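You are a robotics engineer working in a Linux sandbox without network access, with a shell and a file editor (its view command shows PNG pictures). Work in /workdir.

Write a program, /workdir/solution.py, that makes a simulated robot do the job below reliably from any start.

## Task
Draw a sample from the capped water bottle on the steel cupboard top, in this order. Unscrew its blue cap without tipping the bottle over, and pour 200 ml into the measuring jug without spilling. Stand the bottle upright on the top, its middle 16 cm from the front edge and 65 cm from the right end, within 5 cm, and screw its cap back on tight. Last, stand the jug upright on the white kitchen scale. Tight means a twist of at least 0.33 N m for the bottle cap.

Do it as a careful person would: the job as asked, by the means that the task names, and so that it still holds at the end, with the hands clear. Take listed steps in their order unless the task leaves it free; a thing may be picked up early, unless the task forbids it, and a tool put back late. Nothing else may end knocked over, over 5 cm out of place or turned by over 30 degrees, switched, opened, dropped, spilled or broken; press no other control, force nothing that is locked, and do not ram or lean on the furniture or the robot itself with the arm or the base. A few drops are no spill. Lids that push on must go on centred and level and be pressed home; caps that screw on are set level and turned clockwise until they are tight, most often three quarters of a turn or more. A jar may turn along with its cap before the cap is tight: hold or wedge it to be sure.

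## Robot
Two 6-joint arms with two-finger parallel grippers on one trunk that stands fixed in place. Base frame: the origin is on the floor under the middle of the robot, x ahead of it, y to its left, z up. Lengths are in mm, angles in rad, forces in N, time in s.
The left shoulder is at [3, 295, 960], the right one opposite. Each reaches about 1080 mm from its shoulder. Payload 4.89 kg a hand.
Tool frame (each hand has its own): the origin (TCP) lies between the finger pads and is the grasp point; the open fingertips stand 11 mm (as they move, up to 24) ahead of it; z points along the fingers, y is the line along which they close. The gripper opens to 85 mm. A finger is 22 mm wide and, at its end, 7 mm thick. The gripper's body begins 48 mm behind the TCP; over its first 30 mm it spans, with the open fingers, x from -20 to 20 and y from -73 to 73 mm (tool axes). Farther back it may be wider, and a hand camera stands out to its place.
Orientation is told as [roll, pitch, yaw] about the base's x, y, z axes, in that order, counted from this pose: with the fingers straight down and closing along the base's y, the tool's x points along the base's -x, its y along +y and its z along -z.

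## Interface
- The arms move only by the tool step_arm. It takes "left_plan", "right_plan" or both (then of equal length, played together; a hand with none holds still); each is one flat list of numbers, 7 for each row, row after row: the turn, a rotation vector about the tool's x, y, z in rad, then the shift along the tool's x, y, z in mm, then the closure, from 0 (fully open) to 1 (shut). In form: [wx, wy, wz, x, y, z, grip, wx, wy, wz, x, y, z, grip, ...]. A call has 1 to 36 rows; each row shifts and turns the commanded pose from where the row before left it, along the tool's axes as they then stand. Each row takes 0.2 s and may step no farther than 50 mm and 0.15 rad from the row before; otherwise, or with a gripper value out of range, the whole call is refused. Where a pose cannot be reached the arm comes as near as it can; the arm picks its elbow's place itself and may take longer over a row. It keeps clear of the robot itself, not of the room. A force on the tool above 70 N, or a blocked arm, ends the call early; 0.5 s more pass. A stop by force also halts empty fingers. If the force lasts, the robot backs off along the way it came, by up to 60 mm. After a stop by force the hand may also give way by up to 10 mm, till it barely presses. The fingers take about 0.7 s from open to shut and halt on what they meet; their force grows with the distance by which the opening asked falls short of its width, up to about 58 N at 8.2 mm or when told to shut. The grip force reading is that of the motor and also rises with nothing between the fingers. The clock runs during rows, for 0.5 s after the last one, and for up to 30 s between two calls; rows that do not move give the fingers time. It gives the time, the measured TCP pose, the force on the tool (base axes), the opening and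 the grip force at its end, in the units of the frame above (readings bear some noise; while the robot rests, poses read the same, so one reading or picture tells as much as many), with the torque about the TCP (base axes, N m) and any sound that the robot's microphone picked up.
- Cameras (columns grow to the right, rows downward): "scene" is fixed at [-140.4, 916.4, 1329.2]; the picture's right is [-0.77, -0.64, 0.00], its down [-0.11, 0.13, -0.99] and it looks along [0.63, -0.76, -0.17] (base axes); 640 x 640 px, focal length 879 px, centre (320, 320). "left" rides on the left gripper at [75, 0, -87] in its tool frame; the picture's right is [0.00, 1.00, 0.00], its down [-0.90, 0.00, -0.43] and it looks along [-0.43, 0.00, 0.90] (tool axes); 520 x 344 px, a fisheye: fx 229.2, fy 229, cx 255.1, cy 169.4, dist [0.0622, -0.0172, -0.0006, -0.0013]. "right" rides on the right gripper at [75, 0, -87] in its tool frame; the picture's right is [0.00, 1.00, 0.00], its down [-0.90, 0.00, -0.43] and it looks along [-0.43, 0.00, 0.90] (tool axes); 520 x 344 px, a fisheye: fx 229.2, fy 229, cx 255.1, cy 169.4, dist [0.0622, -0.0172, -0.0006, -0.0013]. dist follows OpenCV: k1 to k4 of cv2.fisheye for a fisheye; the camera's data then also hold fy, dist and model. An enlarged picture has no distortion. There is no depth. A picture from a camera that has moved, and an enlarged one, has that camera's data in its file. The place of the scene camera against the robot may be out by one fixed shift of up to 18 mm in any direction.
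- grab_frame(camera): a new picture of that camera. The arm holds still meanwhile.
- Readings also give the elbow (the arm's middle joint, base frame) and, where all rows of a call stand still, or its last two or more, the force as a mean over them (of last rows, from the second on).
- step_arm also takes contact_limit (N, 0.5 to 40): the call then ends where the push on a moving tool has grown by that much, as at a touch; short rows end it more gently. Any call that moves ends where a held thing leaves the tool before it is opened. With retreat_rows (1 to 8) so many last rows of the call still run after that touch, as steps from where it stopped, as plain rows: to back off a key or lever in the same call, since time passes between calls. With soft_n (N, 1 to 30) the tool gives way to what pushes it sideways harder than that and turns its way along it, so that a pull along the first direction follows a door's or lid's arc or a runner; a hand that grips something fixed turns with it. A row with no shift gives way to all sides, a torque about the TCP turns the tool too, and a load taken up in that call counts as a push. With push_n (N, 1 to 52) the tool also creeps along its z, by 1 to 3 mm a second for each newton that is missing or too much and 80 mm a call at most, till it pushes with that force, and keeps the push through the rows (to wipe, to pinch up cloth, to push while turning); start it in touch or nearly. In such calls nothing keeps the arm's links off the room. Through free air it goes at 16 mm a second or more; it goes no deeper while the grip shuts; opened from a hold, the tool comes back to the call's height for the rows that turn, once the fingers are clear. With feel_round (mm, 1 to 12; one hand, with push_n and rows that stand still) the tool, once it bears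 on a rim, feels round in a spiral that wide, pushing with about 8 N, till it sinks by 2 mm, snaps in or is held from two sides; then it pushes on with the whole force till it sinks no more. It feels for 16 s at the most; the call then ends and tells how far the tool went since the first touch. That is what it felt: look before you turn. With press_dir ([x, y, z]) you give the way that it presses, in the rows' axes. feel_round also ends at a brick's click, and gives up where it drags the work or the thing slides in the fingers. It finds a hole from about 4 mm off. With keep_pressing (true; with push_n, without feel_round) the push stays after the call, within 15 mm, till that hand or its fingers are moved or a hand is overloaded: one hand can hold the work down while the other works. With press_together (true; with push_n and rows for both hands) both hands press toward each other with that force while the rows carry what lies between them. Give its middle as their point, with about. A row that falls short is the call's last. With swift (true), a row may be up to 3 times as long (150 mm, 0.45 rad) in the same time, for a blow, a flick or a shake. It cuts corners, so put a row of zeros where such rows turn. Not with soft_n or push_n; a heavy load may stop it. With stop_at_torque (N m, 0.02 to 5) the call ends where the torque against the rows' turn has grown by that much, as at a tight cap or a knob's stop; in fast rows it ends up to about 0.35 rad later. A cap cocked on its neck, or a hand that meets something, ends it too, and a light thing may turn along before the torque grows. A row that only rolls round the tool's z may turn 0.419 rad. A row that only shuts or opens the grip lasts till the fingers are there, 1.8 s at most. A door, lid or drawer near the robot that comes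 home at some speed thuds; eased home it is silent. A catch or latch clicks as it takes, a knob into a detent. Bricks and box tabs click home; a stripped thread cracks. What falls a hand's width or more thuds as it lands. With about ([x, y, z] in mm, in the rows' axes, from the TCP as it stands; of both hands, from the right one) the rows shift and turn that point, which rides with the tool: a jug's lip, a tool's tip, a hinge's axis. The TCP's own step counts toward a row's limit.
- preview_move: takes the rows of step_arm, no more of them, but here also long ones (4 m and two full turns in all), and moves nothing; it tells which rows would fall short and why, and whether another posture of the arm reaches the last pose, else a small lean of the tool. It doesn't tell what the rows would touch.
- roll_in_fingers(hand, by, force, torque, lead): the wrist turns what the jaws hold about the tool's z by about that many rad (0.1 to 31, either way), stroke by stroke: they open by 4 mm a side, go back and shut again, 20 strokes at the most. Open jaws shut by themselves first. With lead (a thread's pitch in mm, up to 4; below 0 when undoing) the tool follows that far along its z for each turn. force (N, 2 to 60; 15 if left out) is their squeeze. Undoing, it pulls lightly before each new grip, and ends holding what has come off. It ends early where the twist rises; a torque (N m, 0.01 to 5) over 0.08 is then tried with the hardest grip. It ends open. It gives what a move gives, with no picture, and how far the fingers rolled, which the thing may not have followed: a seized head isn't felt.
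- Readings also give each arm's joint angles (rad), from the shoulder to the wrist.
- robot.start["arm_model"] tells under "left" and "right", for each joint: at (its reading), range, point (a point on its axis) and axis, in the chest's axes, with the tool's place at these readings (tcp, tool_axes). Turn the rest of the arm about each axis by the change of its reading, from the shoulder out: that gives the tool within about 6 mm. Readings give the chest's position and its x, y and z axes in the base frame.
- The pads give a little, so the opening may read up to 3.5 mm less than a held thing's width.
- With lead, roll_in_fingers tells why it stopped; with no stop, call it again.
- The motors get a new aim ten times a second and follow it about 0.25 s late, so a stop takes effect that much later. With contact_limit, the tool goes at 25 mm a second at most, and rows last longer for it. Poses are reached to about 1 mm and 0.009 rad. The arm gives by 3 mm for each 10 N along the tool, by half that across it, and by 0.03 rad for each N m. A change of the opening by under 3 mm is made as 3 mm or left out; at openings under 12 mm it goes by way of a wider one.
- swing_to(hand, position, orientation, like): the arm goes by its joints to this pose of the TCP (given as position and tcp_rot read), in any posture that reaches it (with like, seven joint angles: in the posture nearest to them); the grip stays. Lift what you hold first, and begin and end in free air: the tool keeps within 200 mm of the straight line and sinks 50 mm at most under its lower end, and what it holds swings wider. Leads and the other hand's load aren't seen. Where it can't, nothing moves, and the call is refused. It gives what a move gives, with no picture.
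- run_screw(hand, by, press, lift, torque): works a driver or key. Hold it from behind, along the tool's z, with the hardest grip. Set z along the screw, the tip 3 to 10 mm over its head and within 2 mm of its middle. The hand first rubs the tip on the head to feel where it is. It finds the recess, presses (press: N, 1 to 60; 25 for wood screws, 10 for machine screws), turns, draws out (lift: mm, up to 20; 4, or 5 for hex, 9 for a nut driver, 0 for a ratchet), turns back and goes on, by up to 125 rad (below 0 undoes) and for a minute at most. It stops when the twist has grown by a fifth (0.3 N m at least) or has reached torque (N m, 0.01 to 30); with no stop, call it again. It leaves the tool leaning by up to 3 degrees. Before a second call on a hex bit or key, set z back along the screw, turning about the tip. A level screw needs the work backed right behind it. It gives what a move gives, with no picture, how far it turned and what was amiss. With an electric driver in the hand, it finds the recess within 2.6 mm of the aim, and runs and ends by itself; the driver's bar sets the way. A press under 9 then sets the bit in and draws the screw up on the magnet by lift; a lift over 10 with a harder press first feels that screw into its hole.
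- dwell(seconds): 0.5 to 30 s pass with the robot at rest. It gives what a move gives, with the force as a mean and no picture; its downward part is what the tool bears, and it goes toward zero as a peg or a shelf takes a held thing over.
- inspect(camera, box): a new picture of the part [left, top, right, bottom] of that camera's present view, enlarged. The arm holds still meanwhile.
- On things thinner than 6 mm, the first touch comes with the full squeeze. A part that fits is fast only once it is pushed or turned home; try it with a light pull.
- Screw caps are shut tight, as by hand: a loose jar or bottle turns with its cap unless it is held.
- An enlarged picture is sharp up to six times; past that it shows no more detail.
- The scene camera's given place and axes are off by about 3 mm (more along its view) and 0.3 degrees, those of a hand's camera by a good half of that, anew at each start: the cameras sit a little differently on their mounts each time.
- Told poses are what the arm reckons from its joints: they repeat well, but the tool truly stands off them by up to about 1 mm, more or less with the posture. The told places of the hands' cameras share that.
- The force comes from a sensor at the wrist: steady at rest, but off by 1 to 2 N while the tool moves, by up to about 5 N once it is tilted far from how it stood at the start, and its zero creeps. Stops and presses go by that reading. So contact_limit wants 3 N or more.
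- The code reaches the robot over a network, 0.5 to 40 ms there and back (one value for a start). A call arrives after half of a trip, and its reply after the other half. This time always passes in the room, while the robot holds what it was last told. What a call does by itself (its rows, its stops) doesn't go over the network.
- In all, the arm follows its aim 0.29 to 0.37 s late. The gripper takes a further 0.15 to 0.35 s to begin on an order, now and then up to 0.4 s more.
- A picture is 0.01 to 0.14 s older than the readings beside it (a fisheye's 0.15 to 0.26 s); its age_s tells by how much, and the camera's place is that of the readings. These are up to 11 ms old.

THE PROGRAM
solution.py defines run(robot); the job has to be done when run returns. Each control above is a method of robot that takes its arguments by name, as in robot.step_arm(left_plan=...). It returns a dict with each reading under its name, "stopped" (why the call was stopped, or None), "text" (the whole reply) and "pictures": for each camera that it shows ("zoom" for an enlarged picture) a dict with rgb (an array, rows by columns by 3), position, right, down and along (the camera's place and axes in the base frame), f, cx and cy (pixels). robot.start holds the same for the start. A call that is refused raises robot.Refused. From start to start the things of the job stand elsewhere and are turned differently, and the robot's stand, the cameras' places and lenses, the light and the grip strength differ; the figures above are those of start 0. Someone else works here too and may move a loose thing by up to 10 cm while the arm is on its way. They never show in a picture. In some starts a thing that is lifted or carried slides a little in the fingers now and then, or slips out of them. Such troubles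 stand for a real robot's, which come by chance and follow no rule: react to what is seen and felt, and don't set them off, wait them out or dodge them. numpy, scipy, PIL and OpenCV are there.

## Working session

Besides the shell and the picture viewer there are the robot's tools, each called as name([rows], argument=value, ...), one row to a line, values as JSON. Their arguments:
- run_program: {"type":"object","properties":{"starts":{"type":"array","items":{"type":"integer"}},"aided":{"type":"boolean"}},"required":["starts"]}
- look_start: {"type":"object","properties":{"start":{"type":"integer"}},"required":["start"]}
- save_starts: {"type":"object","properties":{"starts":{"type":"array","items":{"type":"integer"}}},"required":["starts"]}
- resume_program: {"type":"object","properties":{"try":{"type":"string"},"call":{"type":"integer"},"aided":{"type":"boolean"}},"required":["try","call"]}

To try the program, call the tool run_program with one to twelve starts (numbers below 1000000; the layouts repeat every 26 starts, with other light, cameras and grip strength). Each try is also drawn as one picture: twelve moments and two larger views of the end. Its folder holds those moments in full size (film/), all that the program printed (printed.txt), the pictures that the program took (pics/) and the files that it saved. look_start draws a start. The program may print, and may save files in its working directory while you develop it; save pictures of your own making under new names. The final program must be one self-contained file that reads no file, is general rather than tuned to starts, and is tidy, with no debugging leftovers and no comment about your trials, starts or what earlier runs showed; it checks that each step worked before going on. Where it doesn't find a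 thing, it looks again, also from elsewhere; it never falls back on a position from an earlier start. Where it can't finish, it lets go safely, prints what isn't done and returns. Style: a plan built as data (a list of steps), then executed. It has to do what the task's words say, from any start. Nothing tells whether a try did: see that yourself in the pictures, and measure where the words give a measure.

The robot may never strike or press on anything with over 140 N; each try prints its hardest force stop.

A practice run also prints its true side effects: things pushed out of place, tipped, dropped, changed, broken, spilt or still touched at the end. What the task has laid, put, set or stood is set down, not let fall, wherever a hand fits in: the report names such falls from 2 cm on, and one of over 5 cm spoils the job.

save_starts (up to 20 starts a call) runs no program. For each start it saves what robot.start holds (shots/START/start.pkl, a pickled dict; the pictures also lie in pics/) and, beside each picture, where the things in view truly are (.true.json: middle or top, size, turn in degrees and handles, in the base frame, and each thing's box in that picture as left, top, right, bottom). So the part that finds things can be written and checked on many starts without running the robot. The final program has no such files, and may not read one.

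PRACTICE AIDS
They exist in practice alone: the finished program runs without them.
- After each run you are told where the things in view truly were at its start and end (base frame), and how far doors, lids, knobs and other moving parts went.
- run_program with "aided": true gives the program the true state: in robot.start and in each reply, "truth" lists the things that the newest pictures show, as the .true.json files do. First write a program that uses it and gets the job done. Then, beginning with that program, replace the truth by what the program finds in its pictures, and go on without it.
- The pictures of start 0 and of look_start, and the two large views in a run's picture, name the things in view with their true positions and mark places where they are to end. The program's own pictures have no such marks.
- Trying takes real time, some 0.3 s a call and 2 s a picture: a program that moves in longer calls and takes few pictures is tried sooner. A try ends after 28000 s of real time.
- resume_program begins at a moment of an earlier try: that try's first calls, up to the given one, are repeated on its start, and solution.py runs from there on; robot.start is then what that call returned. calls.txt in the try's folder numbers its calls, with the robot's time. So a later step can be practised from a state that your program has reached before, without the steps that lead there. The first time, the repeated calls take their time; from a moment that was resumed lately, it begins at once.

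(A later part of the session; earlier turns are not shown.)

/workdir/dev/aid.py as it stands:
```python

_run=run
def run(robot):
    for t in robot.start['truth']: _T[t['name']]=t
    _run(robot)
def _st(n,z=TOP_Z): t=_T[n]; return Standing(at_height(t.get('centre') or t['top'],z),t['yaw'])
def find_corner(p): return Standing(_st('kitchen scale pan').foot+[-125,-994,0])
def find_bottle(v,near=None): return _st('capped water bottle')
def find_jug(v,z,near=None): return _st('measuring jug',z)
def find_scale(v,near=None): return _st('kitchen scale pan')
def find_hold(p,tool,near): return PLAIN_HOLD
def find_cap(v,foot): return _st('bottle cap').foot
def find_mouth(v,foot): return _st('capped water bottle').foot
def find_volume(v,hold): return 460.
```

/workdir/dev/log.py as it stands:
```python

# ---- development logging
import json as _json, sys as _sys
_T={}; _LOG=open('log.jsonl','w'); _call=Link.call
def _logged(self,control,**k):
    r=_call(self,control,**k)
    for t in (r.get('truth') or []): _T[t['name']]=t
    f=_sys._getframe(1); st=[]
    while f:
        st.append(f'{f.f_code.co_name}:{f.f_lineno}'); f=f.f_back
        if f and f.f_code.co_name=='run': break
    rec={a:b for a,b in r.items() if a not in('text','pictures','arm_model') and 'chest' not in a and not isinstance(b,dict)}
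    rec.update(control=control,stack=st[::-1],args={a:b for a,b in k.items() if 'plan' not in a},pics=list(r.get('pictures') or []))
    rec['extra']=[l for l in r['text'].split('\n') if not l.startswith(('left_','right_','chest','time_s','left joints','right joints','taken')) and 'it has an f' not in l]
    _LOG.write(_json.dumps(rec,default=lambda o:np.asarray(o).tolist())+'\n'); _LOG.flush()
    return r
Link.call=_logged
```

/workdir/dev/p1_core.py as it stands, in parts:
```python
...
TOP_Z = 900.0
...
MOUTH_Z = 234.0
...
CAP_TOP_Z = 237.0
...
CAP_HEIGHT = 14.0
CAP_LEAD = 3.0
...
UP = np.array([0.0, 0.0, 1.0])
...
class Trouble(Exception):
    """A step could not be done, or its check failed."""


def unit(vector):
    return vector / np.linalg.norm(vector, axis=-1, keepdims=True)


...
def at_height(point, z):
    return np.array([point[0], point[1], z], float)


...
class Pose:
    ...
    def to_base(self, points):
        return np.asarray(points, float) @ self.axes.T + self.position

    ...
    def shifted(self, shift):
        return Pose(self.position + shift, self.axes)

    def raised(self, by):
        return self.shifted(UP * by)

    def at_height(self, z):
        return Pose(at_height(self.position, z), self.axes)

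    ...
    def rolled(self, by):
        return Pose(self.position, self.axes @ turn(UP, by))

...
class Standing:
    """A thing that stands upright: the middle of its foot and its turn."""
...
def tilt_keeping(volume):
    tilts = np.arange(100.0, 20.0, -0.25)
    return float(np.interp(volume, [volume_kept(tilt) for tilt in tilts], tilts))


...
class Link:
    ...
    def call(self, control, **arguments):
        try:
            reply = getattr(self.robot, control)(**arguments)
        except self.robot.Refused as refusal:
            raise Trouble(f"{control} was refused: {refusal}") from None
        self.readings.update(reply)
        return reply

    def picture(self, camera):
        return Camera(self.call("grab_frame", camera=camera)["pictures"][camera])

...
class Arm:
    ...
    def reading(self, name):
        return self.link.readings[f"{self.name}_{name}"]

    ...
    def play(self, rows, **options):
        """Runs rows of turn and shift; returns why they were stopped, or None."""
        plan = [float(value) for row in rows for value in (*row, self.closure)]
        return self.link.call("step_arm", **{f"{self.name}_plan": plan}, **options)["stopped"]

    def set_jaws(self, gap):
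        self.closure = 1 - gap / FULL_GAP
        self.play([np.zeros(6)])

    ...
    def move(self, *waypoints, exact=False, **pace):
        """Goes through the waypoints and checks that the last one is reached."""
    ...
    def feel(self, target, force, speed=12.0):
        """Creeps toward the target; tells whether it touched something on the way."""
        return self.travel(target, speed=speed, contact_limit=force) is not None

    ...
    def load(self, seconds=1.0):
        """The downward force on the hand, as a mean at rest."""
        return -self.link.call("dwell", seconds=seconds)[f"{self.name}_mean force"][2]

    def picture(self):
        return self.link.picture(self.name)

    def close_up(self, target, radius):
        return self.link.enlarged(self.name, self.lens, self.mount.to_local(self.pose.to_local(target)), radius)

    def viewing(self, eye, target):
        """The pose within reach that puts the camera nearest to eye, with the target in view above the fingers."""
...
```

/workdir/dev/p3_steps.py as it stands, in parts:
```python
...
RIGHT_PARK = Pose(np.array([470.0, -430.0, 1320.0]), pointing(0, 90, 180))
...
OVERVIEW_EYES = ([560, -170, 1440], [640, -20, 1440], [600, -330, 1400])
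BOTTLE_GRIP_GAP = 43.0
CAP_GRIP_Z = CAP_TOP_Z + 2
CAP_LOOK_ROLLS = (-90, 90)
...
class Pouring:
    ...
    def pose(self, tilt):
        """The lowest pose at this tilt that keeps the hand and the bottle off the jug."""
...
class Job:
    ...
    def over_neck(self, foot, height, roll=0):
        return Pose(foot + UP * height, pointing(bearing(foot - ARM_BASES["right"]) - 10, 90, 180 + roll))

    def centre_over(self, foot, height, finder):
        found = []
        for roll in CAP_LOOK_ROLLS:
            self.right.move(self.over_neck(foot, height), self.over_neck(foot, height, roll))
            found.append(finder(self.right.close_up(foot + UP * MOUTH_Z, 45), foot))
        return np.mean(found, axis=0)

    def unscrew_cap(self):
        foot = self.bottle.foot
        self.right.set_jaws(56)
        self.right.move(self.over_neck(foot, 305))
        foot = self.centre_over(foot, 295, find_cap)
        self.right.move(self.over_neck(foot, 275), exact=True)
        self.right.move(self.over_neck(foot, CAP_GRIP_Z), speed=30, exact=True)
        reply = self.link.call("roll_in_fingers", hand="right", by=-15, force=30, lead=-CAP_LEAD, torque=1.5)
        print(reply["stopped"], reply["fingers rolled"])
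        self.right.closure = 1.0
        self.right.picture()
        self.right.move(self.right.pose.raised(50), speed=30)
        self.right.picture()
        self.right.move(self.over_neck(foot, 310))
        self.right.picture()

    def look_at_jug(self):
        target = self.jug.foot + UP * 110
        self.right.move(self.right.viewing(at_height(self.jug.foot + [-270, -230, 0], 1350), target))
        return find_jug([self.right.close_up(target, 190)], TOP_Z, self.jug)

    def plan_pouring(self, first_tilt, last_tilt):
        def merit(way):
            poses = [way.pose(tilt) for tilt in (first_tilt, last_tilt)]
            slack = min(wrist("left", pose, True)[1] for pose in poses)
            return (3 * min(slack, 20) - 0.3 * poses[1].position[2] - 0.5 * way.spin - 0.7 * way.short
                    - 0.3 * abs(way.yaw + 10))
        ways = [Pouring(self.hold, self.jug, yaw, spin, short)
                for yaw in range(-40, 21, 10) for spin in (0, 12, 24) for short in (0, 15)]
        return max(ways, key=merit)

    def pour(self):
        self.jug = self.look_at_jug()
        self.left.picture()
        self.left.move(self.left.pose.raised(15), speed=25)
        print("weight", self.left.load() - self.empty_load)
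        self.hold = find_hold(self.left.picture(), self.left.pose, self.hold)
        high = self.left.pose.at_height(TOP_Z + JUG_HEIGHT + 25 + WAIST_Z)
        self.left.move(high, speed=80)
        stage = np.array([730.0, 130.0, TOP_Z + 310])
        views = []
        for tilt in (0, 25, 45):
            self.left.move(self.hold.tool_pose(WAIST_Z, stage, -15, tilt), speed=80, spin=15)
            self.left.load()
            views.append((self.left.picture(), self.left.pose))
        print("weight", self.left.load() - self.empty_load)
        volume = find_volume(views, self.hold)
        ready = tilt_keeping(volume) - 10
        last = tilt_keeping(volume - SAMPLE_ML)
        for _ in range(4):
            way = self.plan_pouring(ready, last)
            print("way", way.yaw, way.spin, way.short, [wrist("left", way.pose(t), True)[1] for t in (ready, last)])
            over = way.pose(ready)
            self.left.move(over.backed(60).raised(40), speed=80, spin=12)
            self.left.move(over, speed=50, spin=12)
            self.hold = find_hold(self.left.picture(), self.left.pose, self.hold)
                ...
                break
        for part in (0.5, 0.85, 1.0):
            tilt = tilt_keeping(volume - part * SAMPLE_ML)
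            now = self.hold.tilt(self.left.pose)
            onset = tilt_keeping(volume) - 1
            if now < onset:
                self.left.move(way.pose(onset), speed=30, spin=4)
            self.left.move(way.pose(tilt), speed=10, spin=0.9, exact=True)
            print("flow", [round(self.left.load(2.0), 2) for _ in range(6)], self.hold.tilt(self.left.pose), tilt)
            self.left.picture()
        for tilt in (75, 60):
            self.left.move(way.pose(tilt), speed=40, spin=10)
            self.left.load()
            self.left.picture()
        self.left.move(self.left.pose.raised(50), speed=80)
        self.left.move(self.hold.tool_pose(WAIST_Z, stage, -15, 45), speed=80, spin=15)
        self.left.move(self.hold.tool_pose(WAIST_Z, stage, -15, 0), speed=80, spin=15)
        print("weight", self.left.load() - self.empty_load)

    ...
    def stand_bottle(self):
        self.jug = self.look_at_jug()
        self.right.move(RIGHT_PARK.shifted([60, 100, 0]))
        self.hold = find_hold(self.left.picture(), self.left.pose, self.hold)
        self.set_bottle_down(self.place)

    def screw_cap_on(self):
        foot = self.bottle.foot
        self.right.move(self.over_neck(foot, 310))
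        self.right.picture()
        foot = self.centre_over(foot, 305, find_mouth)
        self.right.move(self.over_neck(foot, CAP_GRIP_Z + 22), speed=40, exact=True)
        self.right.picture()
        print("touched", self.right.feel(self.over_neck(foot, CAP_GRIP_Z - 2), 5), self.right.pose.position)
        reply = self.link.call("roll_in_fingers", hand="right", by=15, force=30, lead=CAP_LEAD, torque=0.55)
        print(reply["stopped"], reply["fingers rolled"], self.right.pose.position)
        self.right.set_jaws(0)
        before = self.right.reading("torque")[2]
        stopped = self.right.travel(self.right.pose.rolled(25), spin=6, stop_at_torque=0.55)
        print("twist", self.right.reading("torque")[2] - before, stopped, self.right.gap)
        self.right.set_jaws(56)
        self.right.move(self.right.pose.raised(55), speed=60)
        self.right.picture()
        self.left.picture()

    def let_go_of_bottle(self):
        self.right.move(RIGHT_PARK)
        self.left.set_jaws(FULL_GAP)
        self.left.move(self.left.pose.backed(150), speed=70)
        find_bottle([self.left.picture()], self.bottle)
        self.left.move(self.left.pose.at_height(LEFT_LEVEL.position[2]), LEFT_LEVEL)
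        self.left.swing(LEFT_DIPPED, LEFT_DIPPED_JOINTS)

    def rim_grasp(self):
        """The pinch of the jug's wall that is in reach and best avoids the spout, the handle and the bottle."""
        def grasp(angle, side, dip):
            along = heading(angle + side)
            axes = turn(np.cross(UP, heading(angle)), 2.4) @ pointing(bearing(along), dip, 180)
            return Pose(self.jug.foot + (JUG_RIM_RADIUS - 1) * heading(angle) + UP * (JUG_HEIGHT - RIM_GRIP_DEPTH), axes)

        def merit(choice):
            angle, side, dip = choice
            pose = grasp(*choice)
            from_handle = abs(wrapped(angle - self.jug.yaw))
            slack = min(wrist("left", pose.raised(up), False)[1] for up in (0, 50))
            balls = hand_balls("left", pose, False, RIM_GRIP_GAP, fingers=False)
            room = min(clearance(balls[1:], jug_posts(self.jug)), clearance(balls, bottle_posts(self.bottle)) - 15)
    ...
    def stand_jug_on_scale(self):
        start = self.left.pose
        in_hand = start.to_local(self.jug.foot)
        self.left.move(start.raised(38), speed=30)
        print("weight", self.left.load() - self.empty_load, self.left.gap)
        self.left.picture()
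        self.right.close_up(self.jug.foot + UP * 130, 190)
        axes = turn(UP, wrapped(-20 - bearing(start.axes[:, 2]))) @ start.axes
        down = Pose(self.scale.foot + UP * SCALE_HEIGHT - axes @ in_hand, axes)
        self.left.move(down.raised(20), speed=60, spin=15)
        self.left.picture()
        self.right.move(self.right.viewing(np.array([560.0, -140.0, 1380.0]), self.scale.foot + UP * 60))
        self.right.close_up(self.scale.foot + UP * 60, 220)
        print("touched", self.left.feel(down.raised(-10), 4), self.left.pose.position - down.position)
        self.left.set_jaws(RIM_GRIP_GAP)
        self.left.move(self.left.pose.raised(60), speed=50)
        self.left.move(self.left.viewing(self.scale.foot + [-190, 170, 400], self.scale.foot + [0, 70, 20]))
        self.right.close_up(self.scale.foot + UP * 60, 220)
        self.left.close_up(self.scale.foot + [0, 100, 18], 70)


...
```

View /tmp/a.png

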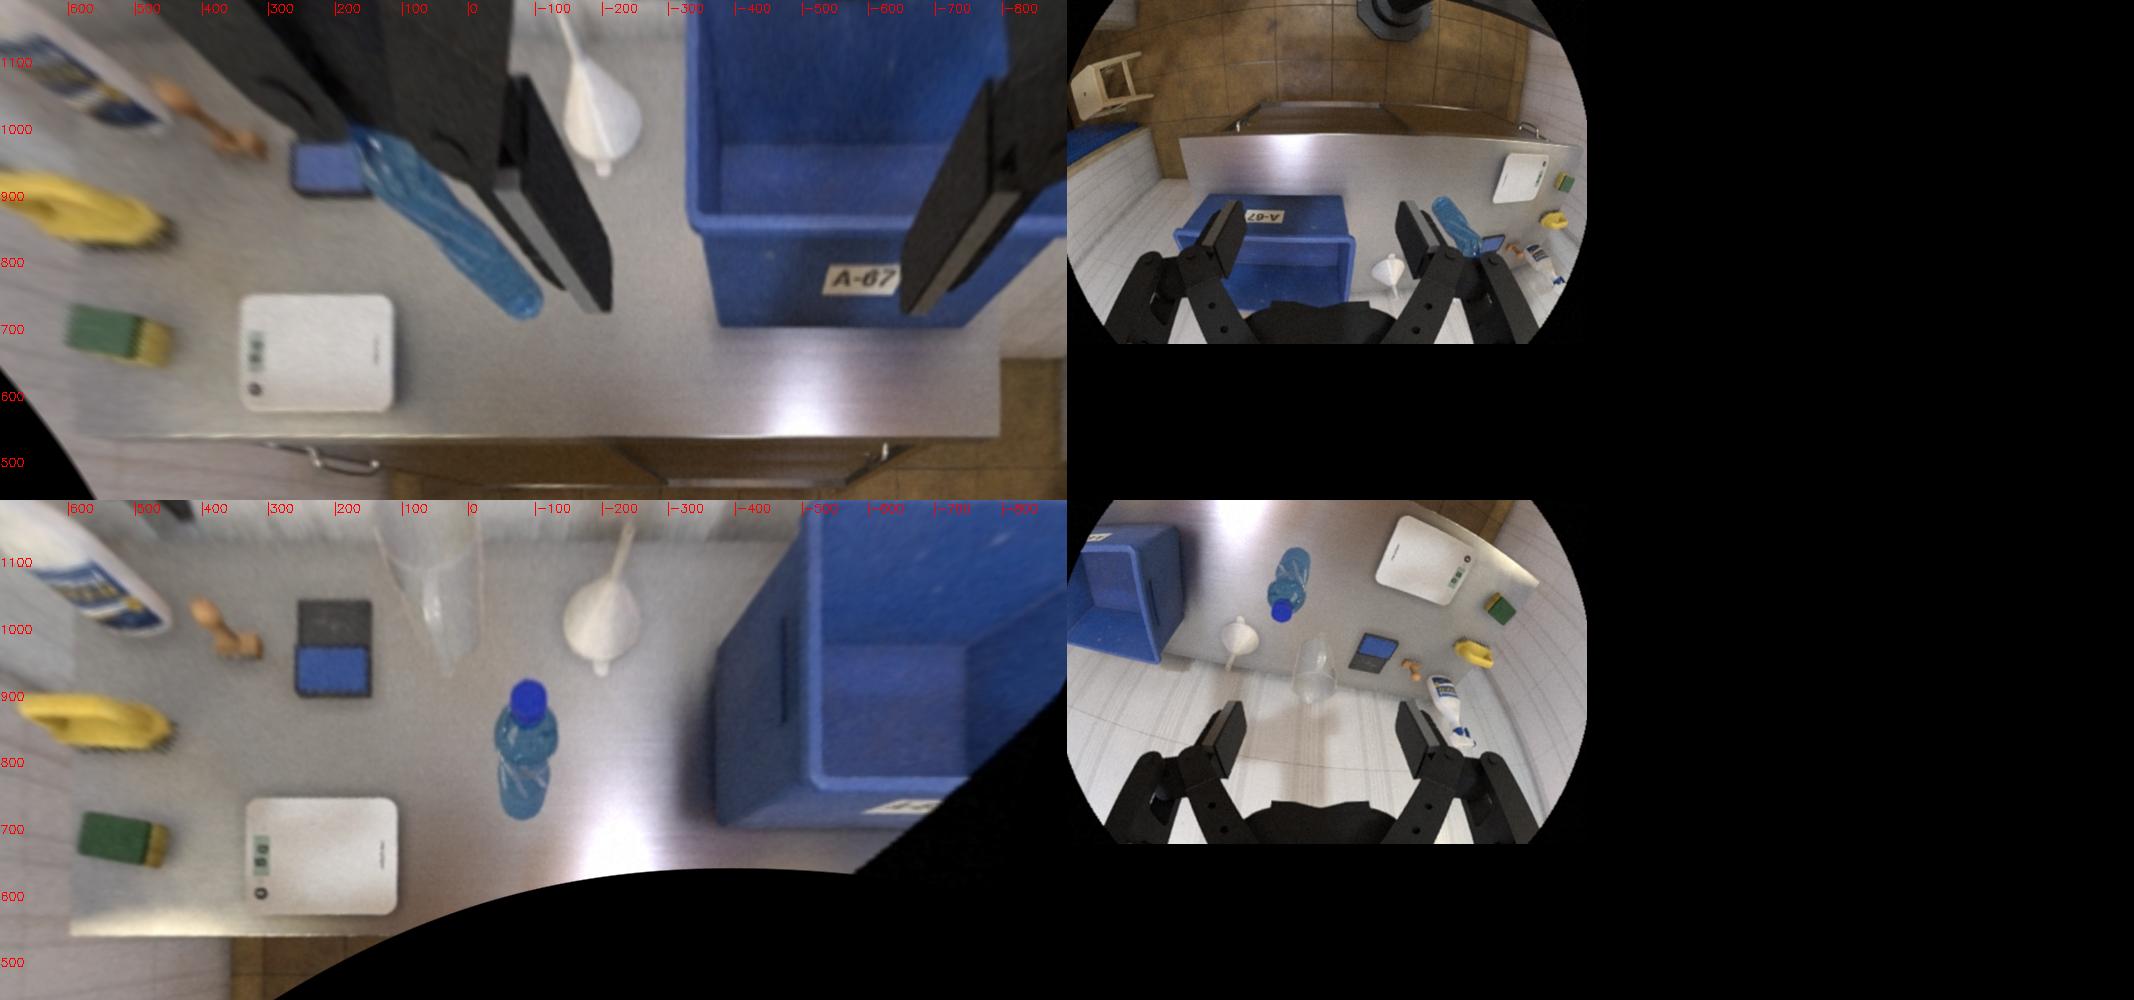

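```bash
cd /workdir/dev; cp p3_steps.py p3_steps_v1.py; python3 - <<'E'
s=open('p1_core.py').read()
s=s.replace('''    """A step could not be done, or its check failed."""
''','''    """A step could not be done, or its check failed."""


class Slipped(Trouble):
    """A held thing has left the fingers."""
''')
s=s.replace('''        return self.link.call("step_arm", **{f"{self.name}_plan": plan}, **options)["stopped"]
''','''        stopped = self.link.call("step_arm", **{f"{self.name}_plan": plan}, **options)["stopped"]
        if stopped and "left the tool" in stopped:
            raise Slipped(f"what the {self.name} hand held has slipped out")
        return stopped
''')
open('p1_core.py','w').write(s)
s=open('p3_steps.py').read()
s=s.replace("CAP_GRIP_Z = CAP_TOP_Z + 2","FINGERTIPS = 23.0\nCAP_GRIP_Z = CAP_TOP_Z - CAP_HEIGHT + FINGERTIPS - 1")
a=s.index("        self.right.closure = 1.0\n"); b=s.index("    def look_at_jug")
s=s[:a]+'''        self.right.closure = 1.0
        self.right.close_up(self.right.pose.to_base([0, 0, 15]), 32)
        try:
            self.right.move(self.right.pose.raised(30), speed=30)
            self.left.picture()
            self.put_cap_down()
        except Slipped as e:
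            print("SLIP", e, self.right.pose.position)
            self.after_slip()

    def after_slip(self):
        self.right.load(3)
        self.right.set_jaws(56)
        self.right.move(self.right.pose.at_height(1230))
        self.unroll()
        for eye in OVERVIEW_EYES:
            self.right.move(self.right.viewing(np.array(eye, float), self.cap_spot))
            self.right.picture()
            self.right.close_up(self.cap_spot, 300)
        print("cap now", _T["bottle cap"])

    def unroll(self):
        angle = np.degrees(self.right.reading("joint angles")[-1])
        self.right.move(self.right.pose.rolled(-angle / 2), self.right.pose.rolled(-angle), spin=40)

    @property
    def cap_spot(self):
        return self.corner.pose.to_base([235, 545, 0])

    def put_cap_down(self):
        self.unroll()
        down = self.over_neck(self.cap_spot, FINGERTIPS)
        self.right.move(down.at_height(self.right.pose.position[2]), speed=80)
        self.right.move(down.raised(8), speed=80)
        self.right.close_up(self.right.pose.to_base([0, 0, 15]), 32)
        print("cap down", self.right.feel(down.raised(-8), 4), self.right.pose.position - down.position, self.right.gap)
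        self.right.set_jaws(56)
        self.right.move(down.raised(60), speed=60)
        self.right.close_up(self.cap_spot + UP * 7, 45)
        self.right.move(down.raised(290))

    def pick_up_cap(self):
        self.right.move(self.over_neck(self.cap_spot, 310))
        self.right.picture()
        foot, tilt = find_loose_cap(self.right.close_up(self.cap_spot, 200))
        if tilt > 10 or foot[0] < 540:
            raise Trouble(f"cap lies badly {foot} {tilt}")
        self.right.move(self.over_neck(foot, 310))
        self.right.move(self.over_neck(foot, 90))
        self.right.close_up(foot + UP * 7, 45)
        self.right.move(self.over_neck(foot, 90, 60))
        foot, tilt = find_loose_cap(self.right.close_up(foot + UP * 7, 45))
        self.right.move(self.over_neck(foot, 50), exact=True)
        self.right.move(self.over_neck(foot, FINGERTIPS + 2), speed=30, exact=True)
        self.right.set_jaws(0)
        self.right.close_up(self.right.pose.to_base([0, 0, 15]), 32)
        print("cap gap", self.right.gap)
        self.right.move(self.over_neck(foot, 285), speed=80)

'''+s[b:]
a=s.index("    def screw_cap_on"); b=s.index("    def let_go_of_bottle")
s=s[:a]+'''    def screw_cap_on(self):
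        foot = self.bottle.foot
        self.right.move(self.over_neck(foot, 310))
        foot = self.centre_over(foot, 295, find_mouth)
        self.right.move(self.over_neck(foot, 310))
        for _ in range(3):
            try:
                self.pick_up_cap()
                self.right.move(self.over_neck(foot, 285), speed=80)
                self.right.move(self.over_neck(foot, CAP_GRIP_Z + 22), speed=40, exact=True)
                self.right.close_up(self.right.pose.to_base([0, 0, 25]), 45)
                self.left.picture()
                print("touched", self.right.feel(self.over_neck(foot, CAP_GRIP_Z - 6), 5), self.right.pose.position)
                break
            except Slipped as e:
                print("SLIP", e, self.right.pose.position)
                self.after_slip()
        self.right.set_jaws(44)
        self.right.move(self.over_neck(foot, CAP_GRIP_Z + 4), speed=20, exact=True)
        self.right.close_up(foot + UP * MOUTH_Z, 45)
        self.left.picture()
        reply = self.link.call("roll_in_fingers", hand="right", by=15, force=30, lead=CAP_LEAD, torque=0.55)
        print(reply["stopped"], reply["fingers rolled"], self.right.pose.position, self.right.reading("joint angles")[-1])
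        self.right.set_jaws(44)
        self.unroll()
        before = self.right.reading("torque")[2]
        self.right.set_jaws(0)
        twists = []
        for _ in range(12):
            self.right.play([[0, 0, 0.06, 0, 0, 0], np.zeros(6), np.zeros(6)])
            twists.append(round(self.right.reading("torque")[2] - before, 2))
            if twists[-1] > 0.5:
                break
        print("twist", twists, self.right.gap)
        self.right.set_jaws(56)
        self.right.move(self.right.pose.raised(55), speed=60)
        self.right.picture()
        self.left.picture()

'''+s[b:]
s=s.replace("        self.right.move(RIGHT_PARK.shifted([60, 100, 0]))\n","        self.right.move(RIGHT_PARK.shifted([60, 100, 0]))\n")
s=s.replace("        self.right.move(self.over_neck(foot, 275), exact=True)","        self.right.move(self.over_neck(foot, 280), exact=True)")
s=s.replace("ready = tilt_keeping(volume) - 10","ready = 58")
s=s.replace('''        start = self.left.pose
        in_hand''','''        start = self.left.pose
        self.jug = self.look_at_jug()
        in_hand''')
s=s.replace("for tilt in (75, 60):","for tilt in (78, 70, 60):")
s=s.replace("print(\"flow\", [round(self.left.load(2.0), 2) for _ in range(6)]","print(\"flow\", [round(self.left.load(4.0), 2) for _ in range(3)]")
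open('p3_steps.py','w').write(s)
open('aid.py','a').write('''def find_loose_cap(v): t=_T['bottle cap']; return at_height(t['centre'],TOP_Z),t['tilt']
''')
s=open('aid.py').read()
s=s.replace("def find_corner(p): return Standing(_st('kitchen scale pan').foot+[-125,-994,0])","def find_corner(p): return Standing(_st('packing cupboard top').foot+[-302,-700,0])")
open('aid.py','w').write(s)
E
cat p1_core.py p3_steps.py log.py aid.py > ../solution.py; python3 -c "import ast;ast.parse(open('/workdir/solution.py').read())"
```

```text
(no output)
```

run_program(starts=[1,5,6], aided=true)

```text
start 1: the program ran to its end; ended at 382 s after 184 calls; force stops 0; side effects: none; picture: runs/012_start1/film.png
truly, at the start (base frame, mm): capped water bottle middle [709.0, -91.0, 1017.0], turned -33.0 degrees; measuring jug middle [837.0, -90.0, 972.0], turned -98.0 degrees; packing cupboard top top [842.0, -100.0, 900.0], turned -90.0 degrees; kitchen scale pan top [665.0, 194.0, 918.0], turned -180.0 degrees; bottle cap middle [709.0, -91.0, 1130.0], turned -33.0 degrees; kitchen scale tare button middle [610.0, 298.0, 919.0], slid to -0.0 (shut 0.0, open 2.0)
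truly, at the end (base frame, mm): capped water bottle middle [705.0, -150.0, 1017.0], turned -42.0 degrees; measuring jug middle [666.0, 192.0, 990.0], turned -74.0 degrees; packing cupboard top top [842.0, -100.0, 900.0], turned -90.0 degrees; kitchen scale pan top [665.0, 194.0, 918.0], turned 180.0 degrees; bottle cap middle [705.0, -150.0, 1130.0], turned -43.0 degrees; kitchen scale tare button middle [610.0, 298.0, 919.0], slid to -0.0 (shut 0.0, open 2.0); kitchen scale middle [665.0, 212.0, 909.0], turned 180.0 degrees; sponge middle [688.0, 500.0, 916.0]
truly, parts that move: kitchen scale tare button slides from 0 (shut) to 2 (open) mm: -0 at the start, -0 to -0 on the way, -0 at the end
== find the things on the top 0.0
== take hold of the bottle 15.8
== bring the cap into the right hand's reach 28.1
== unscrew the cap 28.1
it has come off its thread and is still held -8.901
cap down True [ 0.4 -0.5  0.5] 30.3
== pour the sample into the jug 108.6
weight 5.26
weight 5.47
way -10 0 0 [np.float64(111.51645680924435), np.float64(124.1144930902542)]
flow [3.93, 3.85, 3.86] 82.03588664768155 81.90908871520952
flow [3.81, 3.68, 3.71] 84.32771782820485 84.58522270064991
flow [2.62, 2.45, 2.43] 85.4736334184665 85.68444532289195
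weight 3.37
== stand the bottle on its place 217.8
touched True [ 0.8 -0.1  0.5]
== screw the cap on tight 236.2
cap gap 30.7
touched True [ 705.9 -150.3 1151.5]
the twist at the wrist rose to the torque asked for 6.144 [ 705.9 -150.4 1146.3] 0.098
twist [0.61] 30.7
== let go of the bottle 329.4
== take hold of the jug 345.5
rim grasp (200, 90, 55) 99.5 99.778379070435
touched False
gap 6.3 62.1
== stand the jug on the scale 361.6
weight 3.74 6.3
touched True [0.49384354 0.01101171 4.3       ]
The job is done.

start 5: the program ran to its end; ended at 381 s after 181 calls; force stops 0; side effects: none; picture: runs/012_start5/film.png
truly, at the start (base frame, mm): capped water bottle middle [724.0, -130.0, 1017.0], turned -92.0 degrees; measuring jug middle [956.0, -29.0, 972.0], turned -154.0 degrees; packing cupboard top top [842.0, -150.0, 900.0], turned -90.0 degrees; kitchen scale pan top [665.0, 144.0, 918.0], turned 180.0 degrees; bottle cap middle [724.0, -130.0, 1130.0], turned -92.0 degrees; kitchen scale tare button middle [610.0, 248.0, 919.0], slid to -0.0 (shut 0.0, open 2.0); kitchen scale middle [665.0, 162.0, 909.0], turned 180.0 degrees
truly, at the end (base frame, mm): capped water bottle middle [700.0, -200.0, 1017.0], turned -103.0 degrees; measuring jug middle [666.0, 145.0, 990.0], turned -179.0 degrees; packing cupboard top top [842.0, -150.0, 900.0], turned -90.0 degrees; kitchen scale pan top [665.0, 144.0, 918.0], turned 180.0 degrees; bottle cap middle [700.0, -200.0, 1130.0], turned -104.0 degrees; kitchen scale tare button middle [610.0, 248.0, 919.0], slid to -0.0 (shut 0.0, open 2.0); kitchen scale middle [665.0, 162.0, 909.0], turned 180.0 degrees; sponge middle [688.0, 450.0, 916.0]
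truly, parts that move: kitchen scale tare button slides from 0 (shut) to 2 (open) mm: -0 at the start, -0 to -0 on the way, -0 at the end; descaler spray trigger turns from 0 (shut) to 20 (open) degrees: -0 at the start, -0 to -0 on the way, -0 at the end
== find the things on the top 0.0
== take hold of the bottle 16.1
== bring the cap into the right hand's reach 27.7
== unscrew the cap 27.7
it has come off its thread and is still held -8.901
cap down True [ 0.4 -0.2  0.4] 30.8
== pour the sample into the jug 108.5
weight 5.660000000000001
weight 6.37
way -10 0 0 [np.float64(41.876934212997185), np.float64(51.813351535416814)]
flow [10.36, 10.21, 10.18] 81.97859086816847 81.90908871520952
flow [9.46, 9.3, 9.25] 84.72878828479642 84.58522270064991
flow [9.1, 9.0, 8.98] 85.81740809554499 85.68444532289195
weight 3.63
== stand the bottle on its place 218.8
touched True [ 0.2 -0.2  0.1]
== screw the cap on tight 236.8
cap gap 30.8
touched True [ 701.  -201.3 1151.5]
the twist at the wrist rose to the torque asked for 6.231 [ 701.9 -200.9 1146.6] 0.246
twist [0.57] 31.2
== let go of the bottle 328.4
== take hold of the jug 344.2
rim grasp (90, -90, 55) 105.56153103937777 29.981897324323427
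touched False
gap 6.4 60.5
== stand the jug on the scale 360.8
weight 4.609999999999999 6.4
touched True [-0.48552206  0.56179357 -0.1       ]
The job is done.

start 6: the program ran to its end; ended at 389 s after 181 calls; force stops 0; side effects: none; picture: runs/012_start6/film.png
truly, at the start (base frame, mm): capped water bottle middle [732.0, -70.0, 1017.0], turned 45.0 degrees; measuring jug middle [982.0, 50.0, 972.0], turned 5.0 degrees; packing cupboard top top [842.0, -100.0, 900.0], turned -90.0 degrees; kitchen scale pan top [665.0, 194.0, 918.0], turned 180.0 degrees; bottle cap middle [732.0, -70.0, 1130.0], turned 45.0 degrees
truly, at the end (base frame, mm): capped water bottle middle [701.0, -151.0, 1017.0], turned 42.0 degrees; measuring jug middle [665.0, 195.0, 990.0], turned 16.0 degrees; packing cupboard top top [842.0, -100.0, 900.0], turned -90.0 degrees; kitchen scale pan top [665.0, 194.0, 918.0], turned 180.0 degrees; bottle cap middle [701.0, -151.0, 1130.0], turned 36.0 degrees; kitchen scale tare button middle [610.0, 298.0, 919.0], slid to -0.0 (shut 0.0, open 2.0); kitchen scale middle [665.0, 212.0, 909.0], turned 180.0 degrees; sponge middle [688.0, 500.0, 916.0]
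truly, parts that move: kitchen scale tare button slides from 0 (shut) to 2 (open) mm: -0 at the start, -0 to -0 on the way, -0 at the end; descaler spray trigger turns from 0 (shut) to 20 (open) degrees: -0 at the start, -0 to -0 on the way, -0 at the end
== find the things on the top 0.0
== take hold of the bottle 17.1
== bring the cap into the right hand's reach 29.4
== unscrew the cap 29.4
it has come off its thread and is still held -8.901
cap down True [-0.4  0.   0.7] 30.7
== pour the sample into the jug 110.6
weight 4.83
weight 4.04
way -10 0 0 [np.float64(47.571485647004465), np.float64(56.03233969883979)]
flow [0.63, 0.54, 0.48] 81.9785908681685 81.90908871520952
flow [-0.41, -0.61, -0.65] 84.61419672577027 84.58522270064991
flow [-0.79, -0.81, -0.78] 85.70281653651882 85.68444532289195
weight 2.82
== stand the bottle on its place 222.0
touched True [ 0.1 -0.2  0.3]
== screw the cap on tight 240.0
cap gap 30.7
touched True [ 703.6 -151.9 1151.5]
the twist at the wrist rose to the torque asked for 6.144 [ 703.3 -151.9 1145.6] 0.07
twist [0.63] 30.7
== let go of the bottle 333.2
== take hold of the jug 349.2
rim grasp (80, -90, 55) 109.5 33.61867399345056
touched False
gap 6.1 54.9
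== stand the jug on the scale 367.1
weight 3.6900000000000004 6.1
touched True [-0.07383705 -0.43893736  0.1       ]
The job is done.
```

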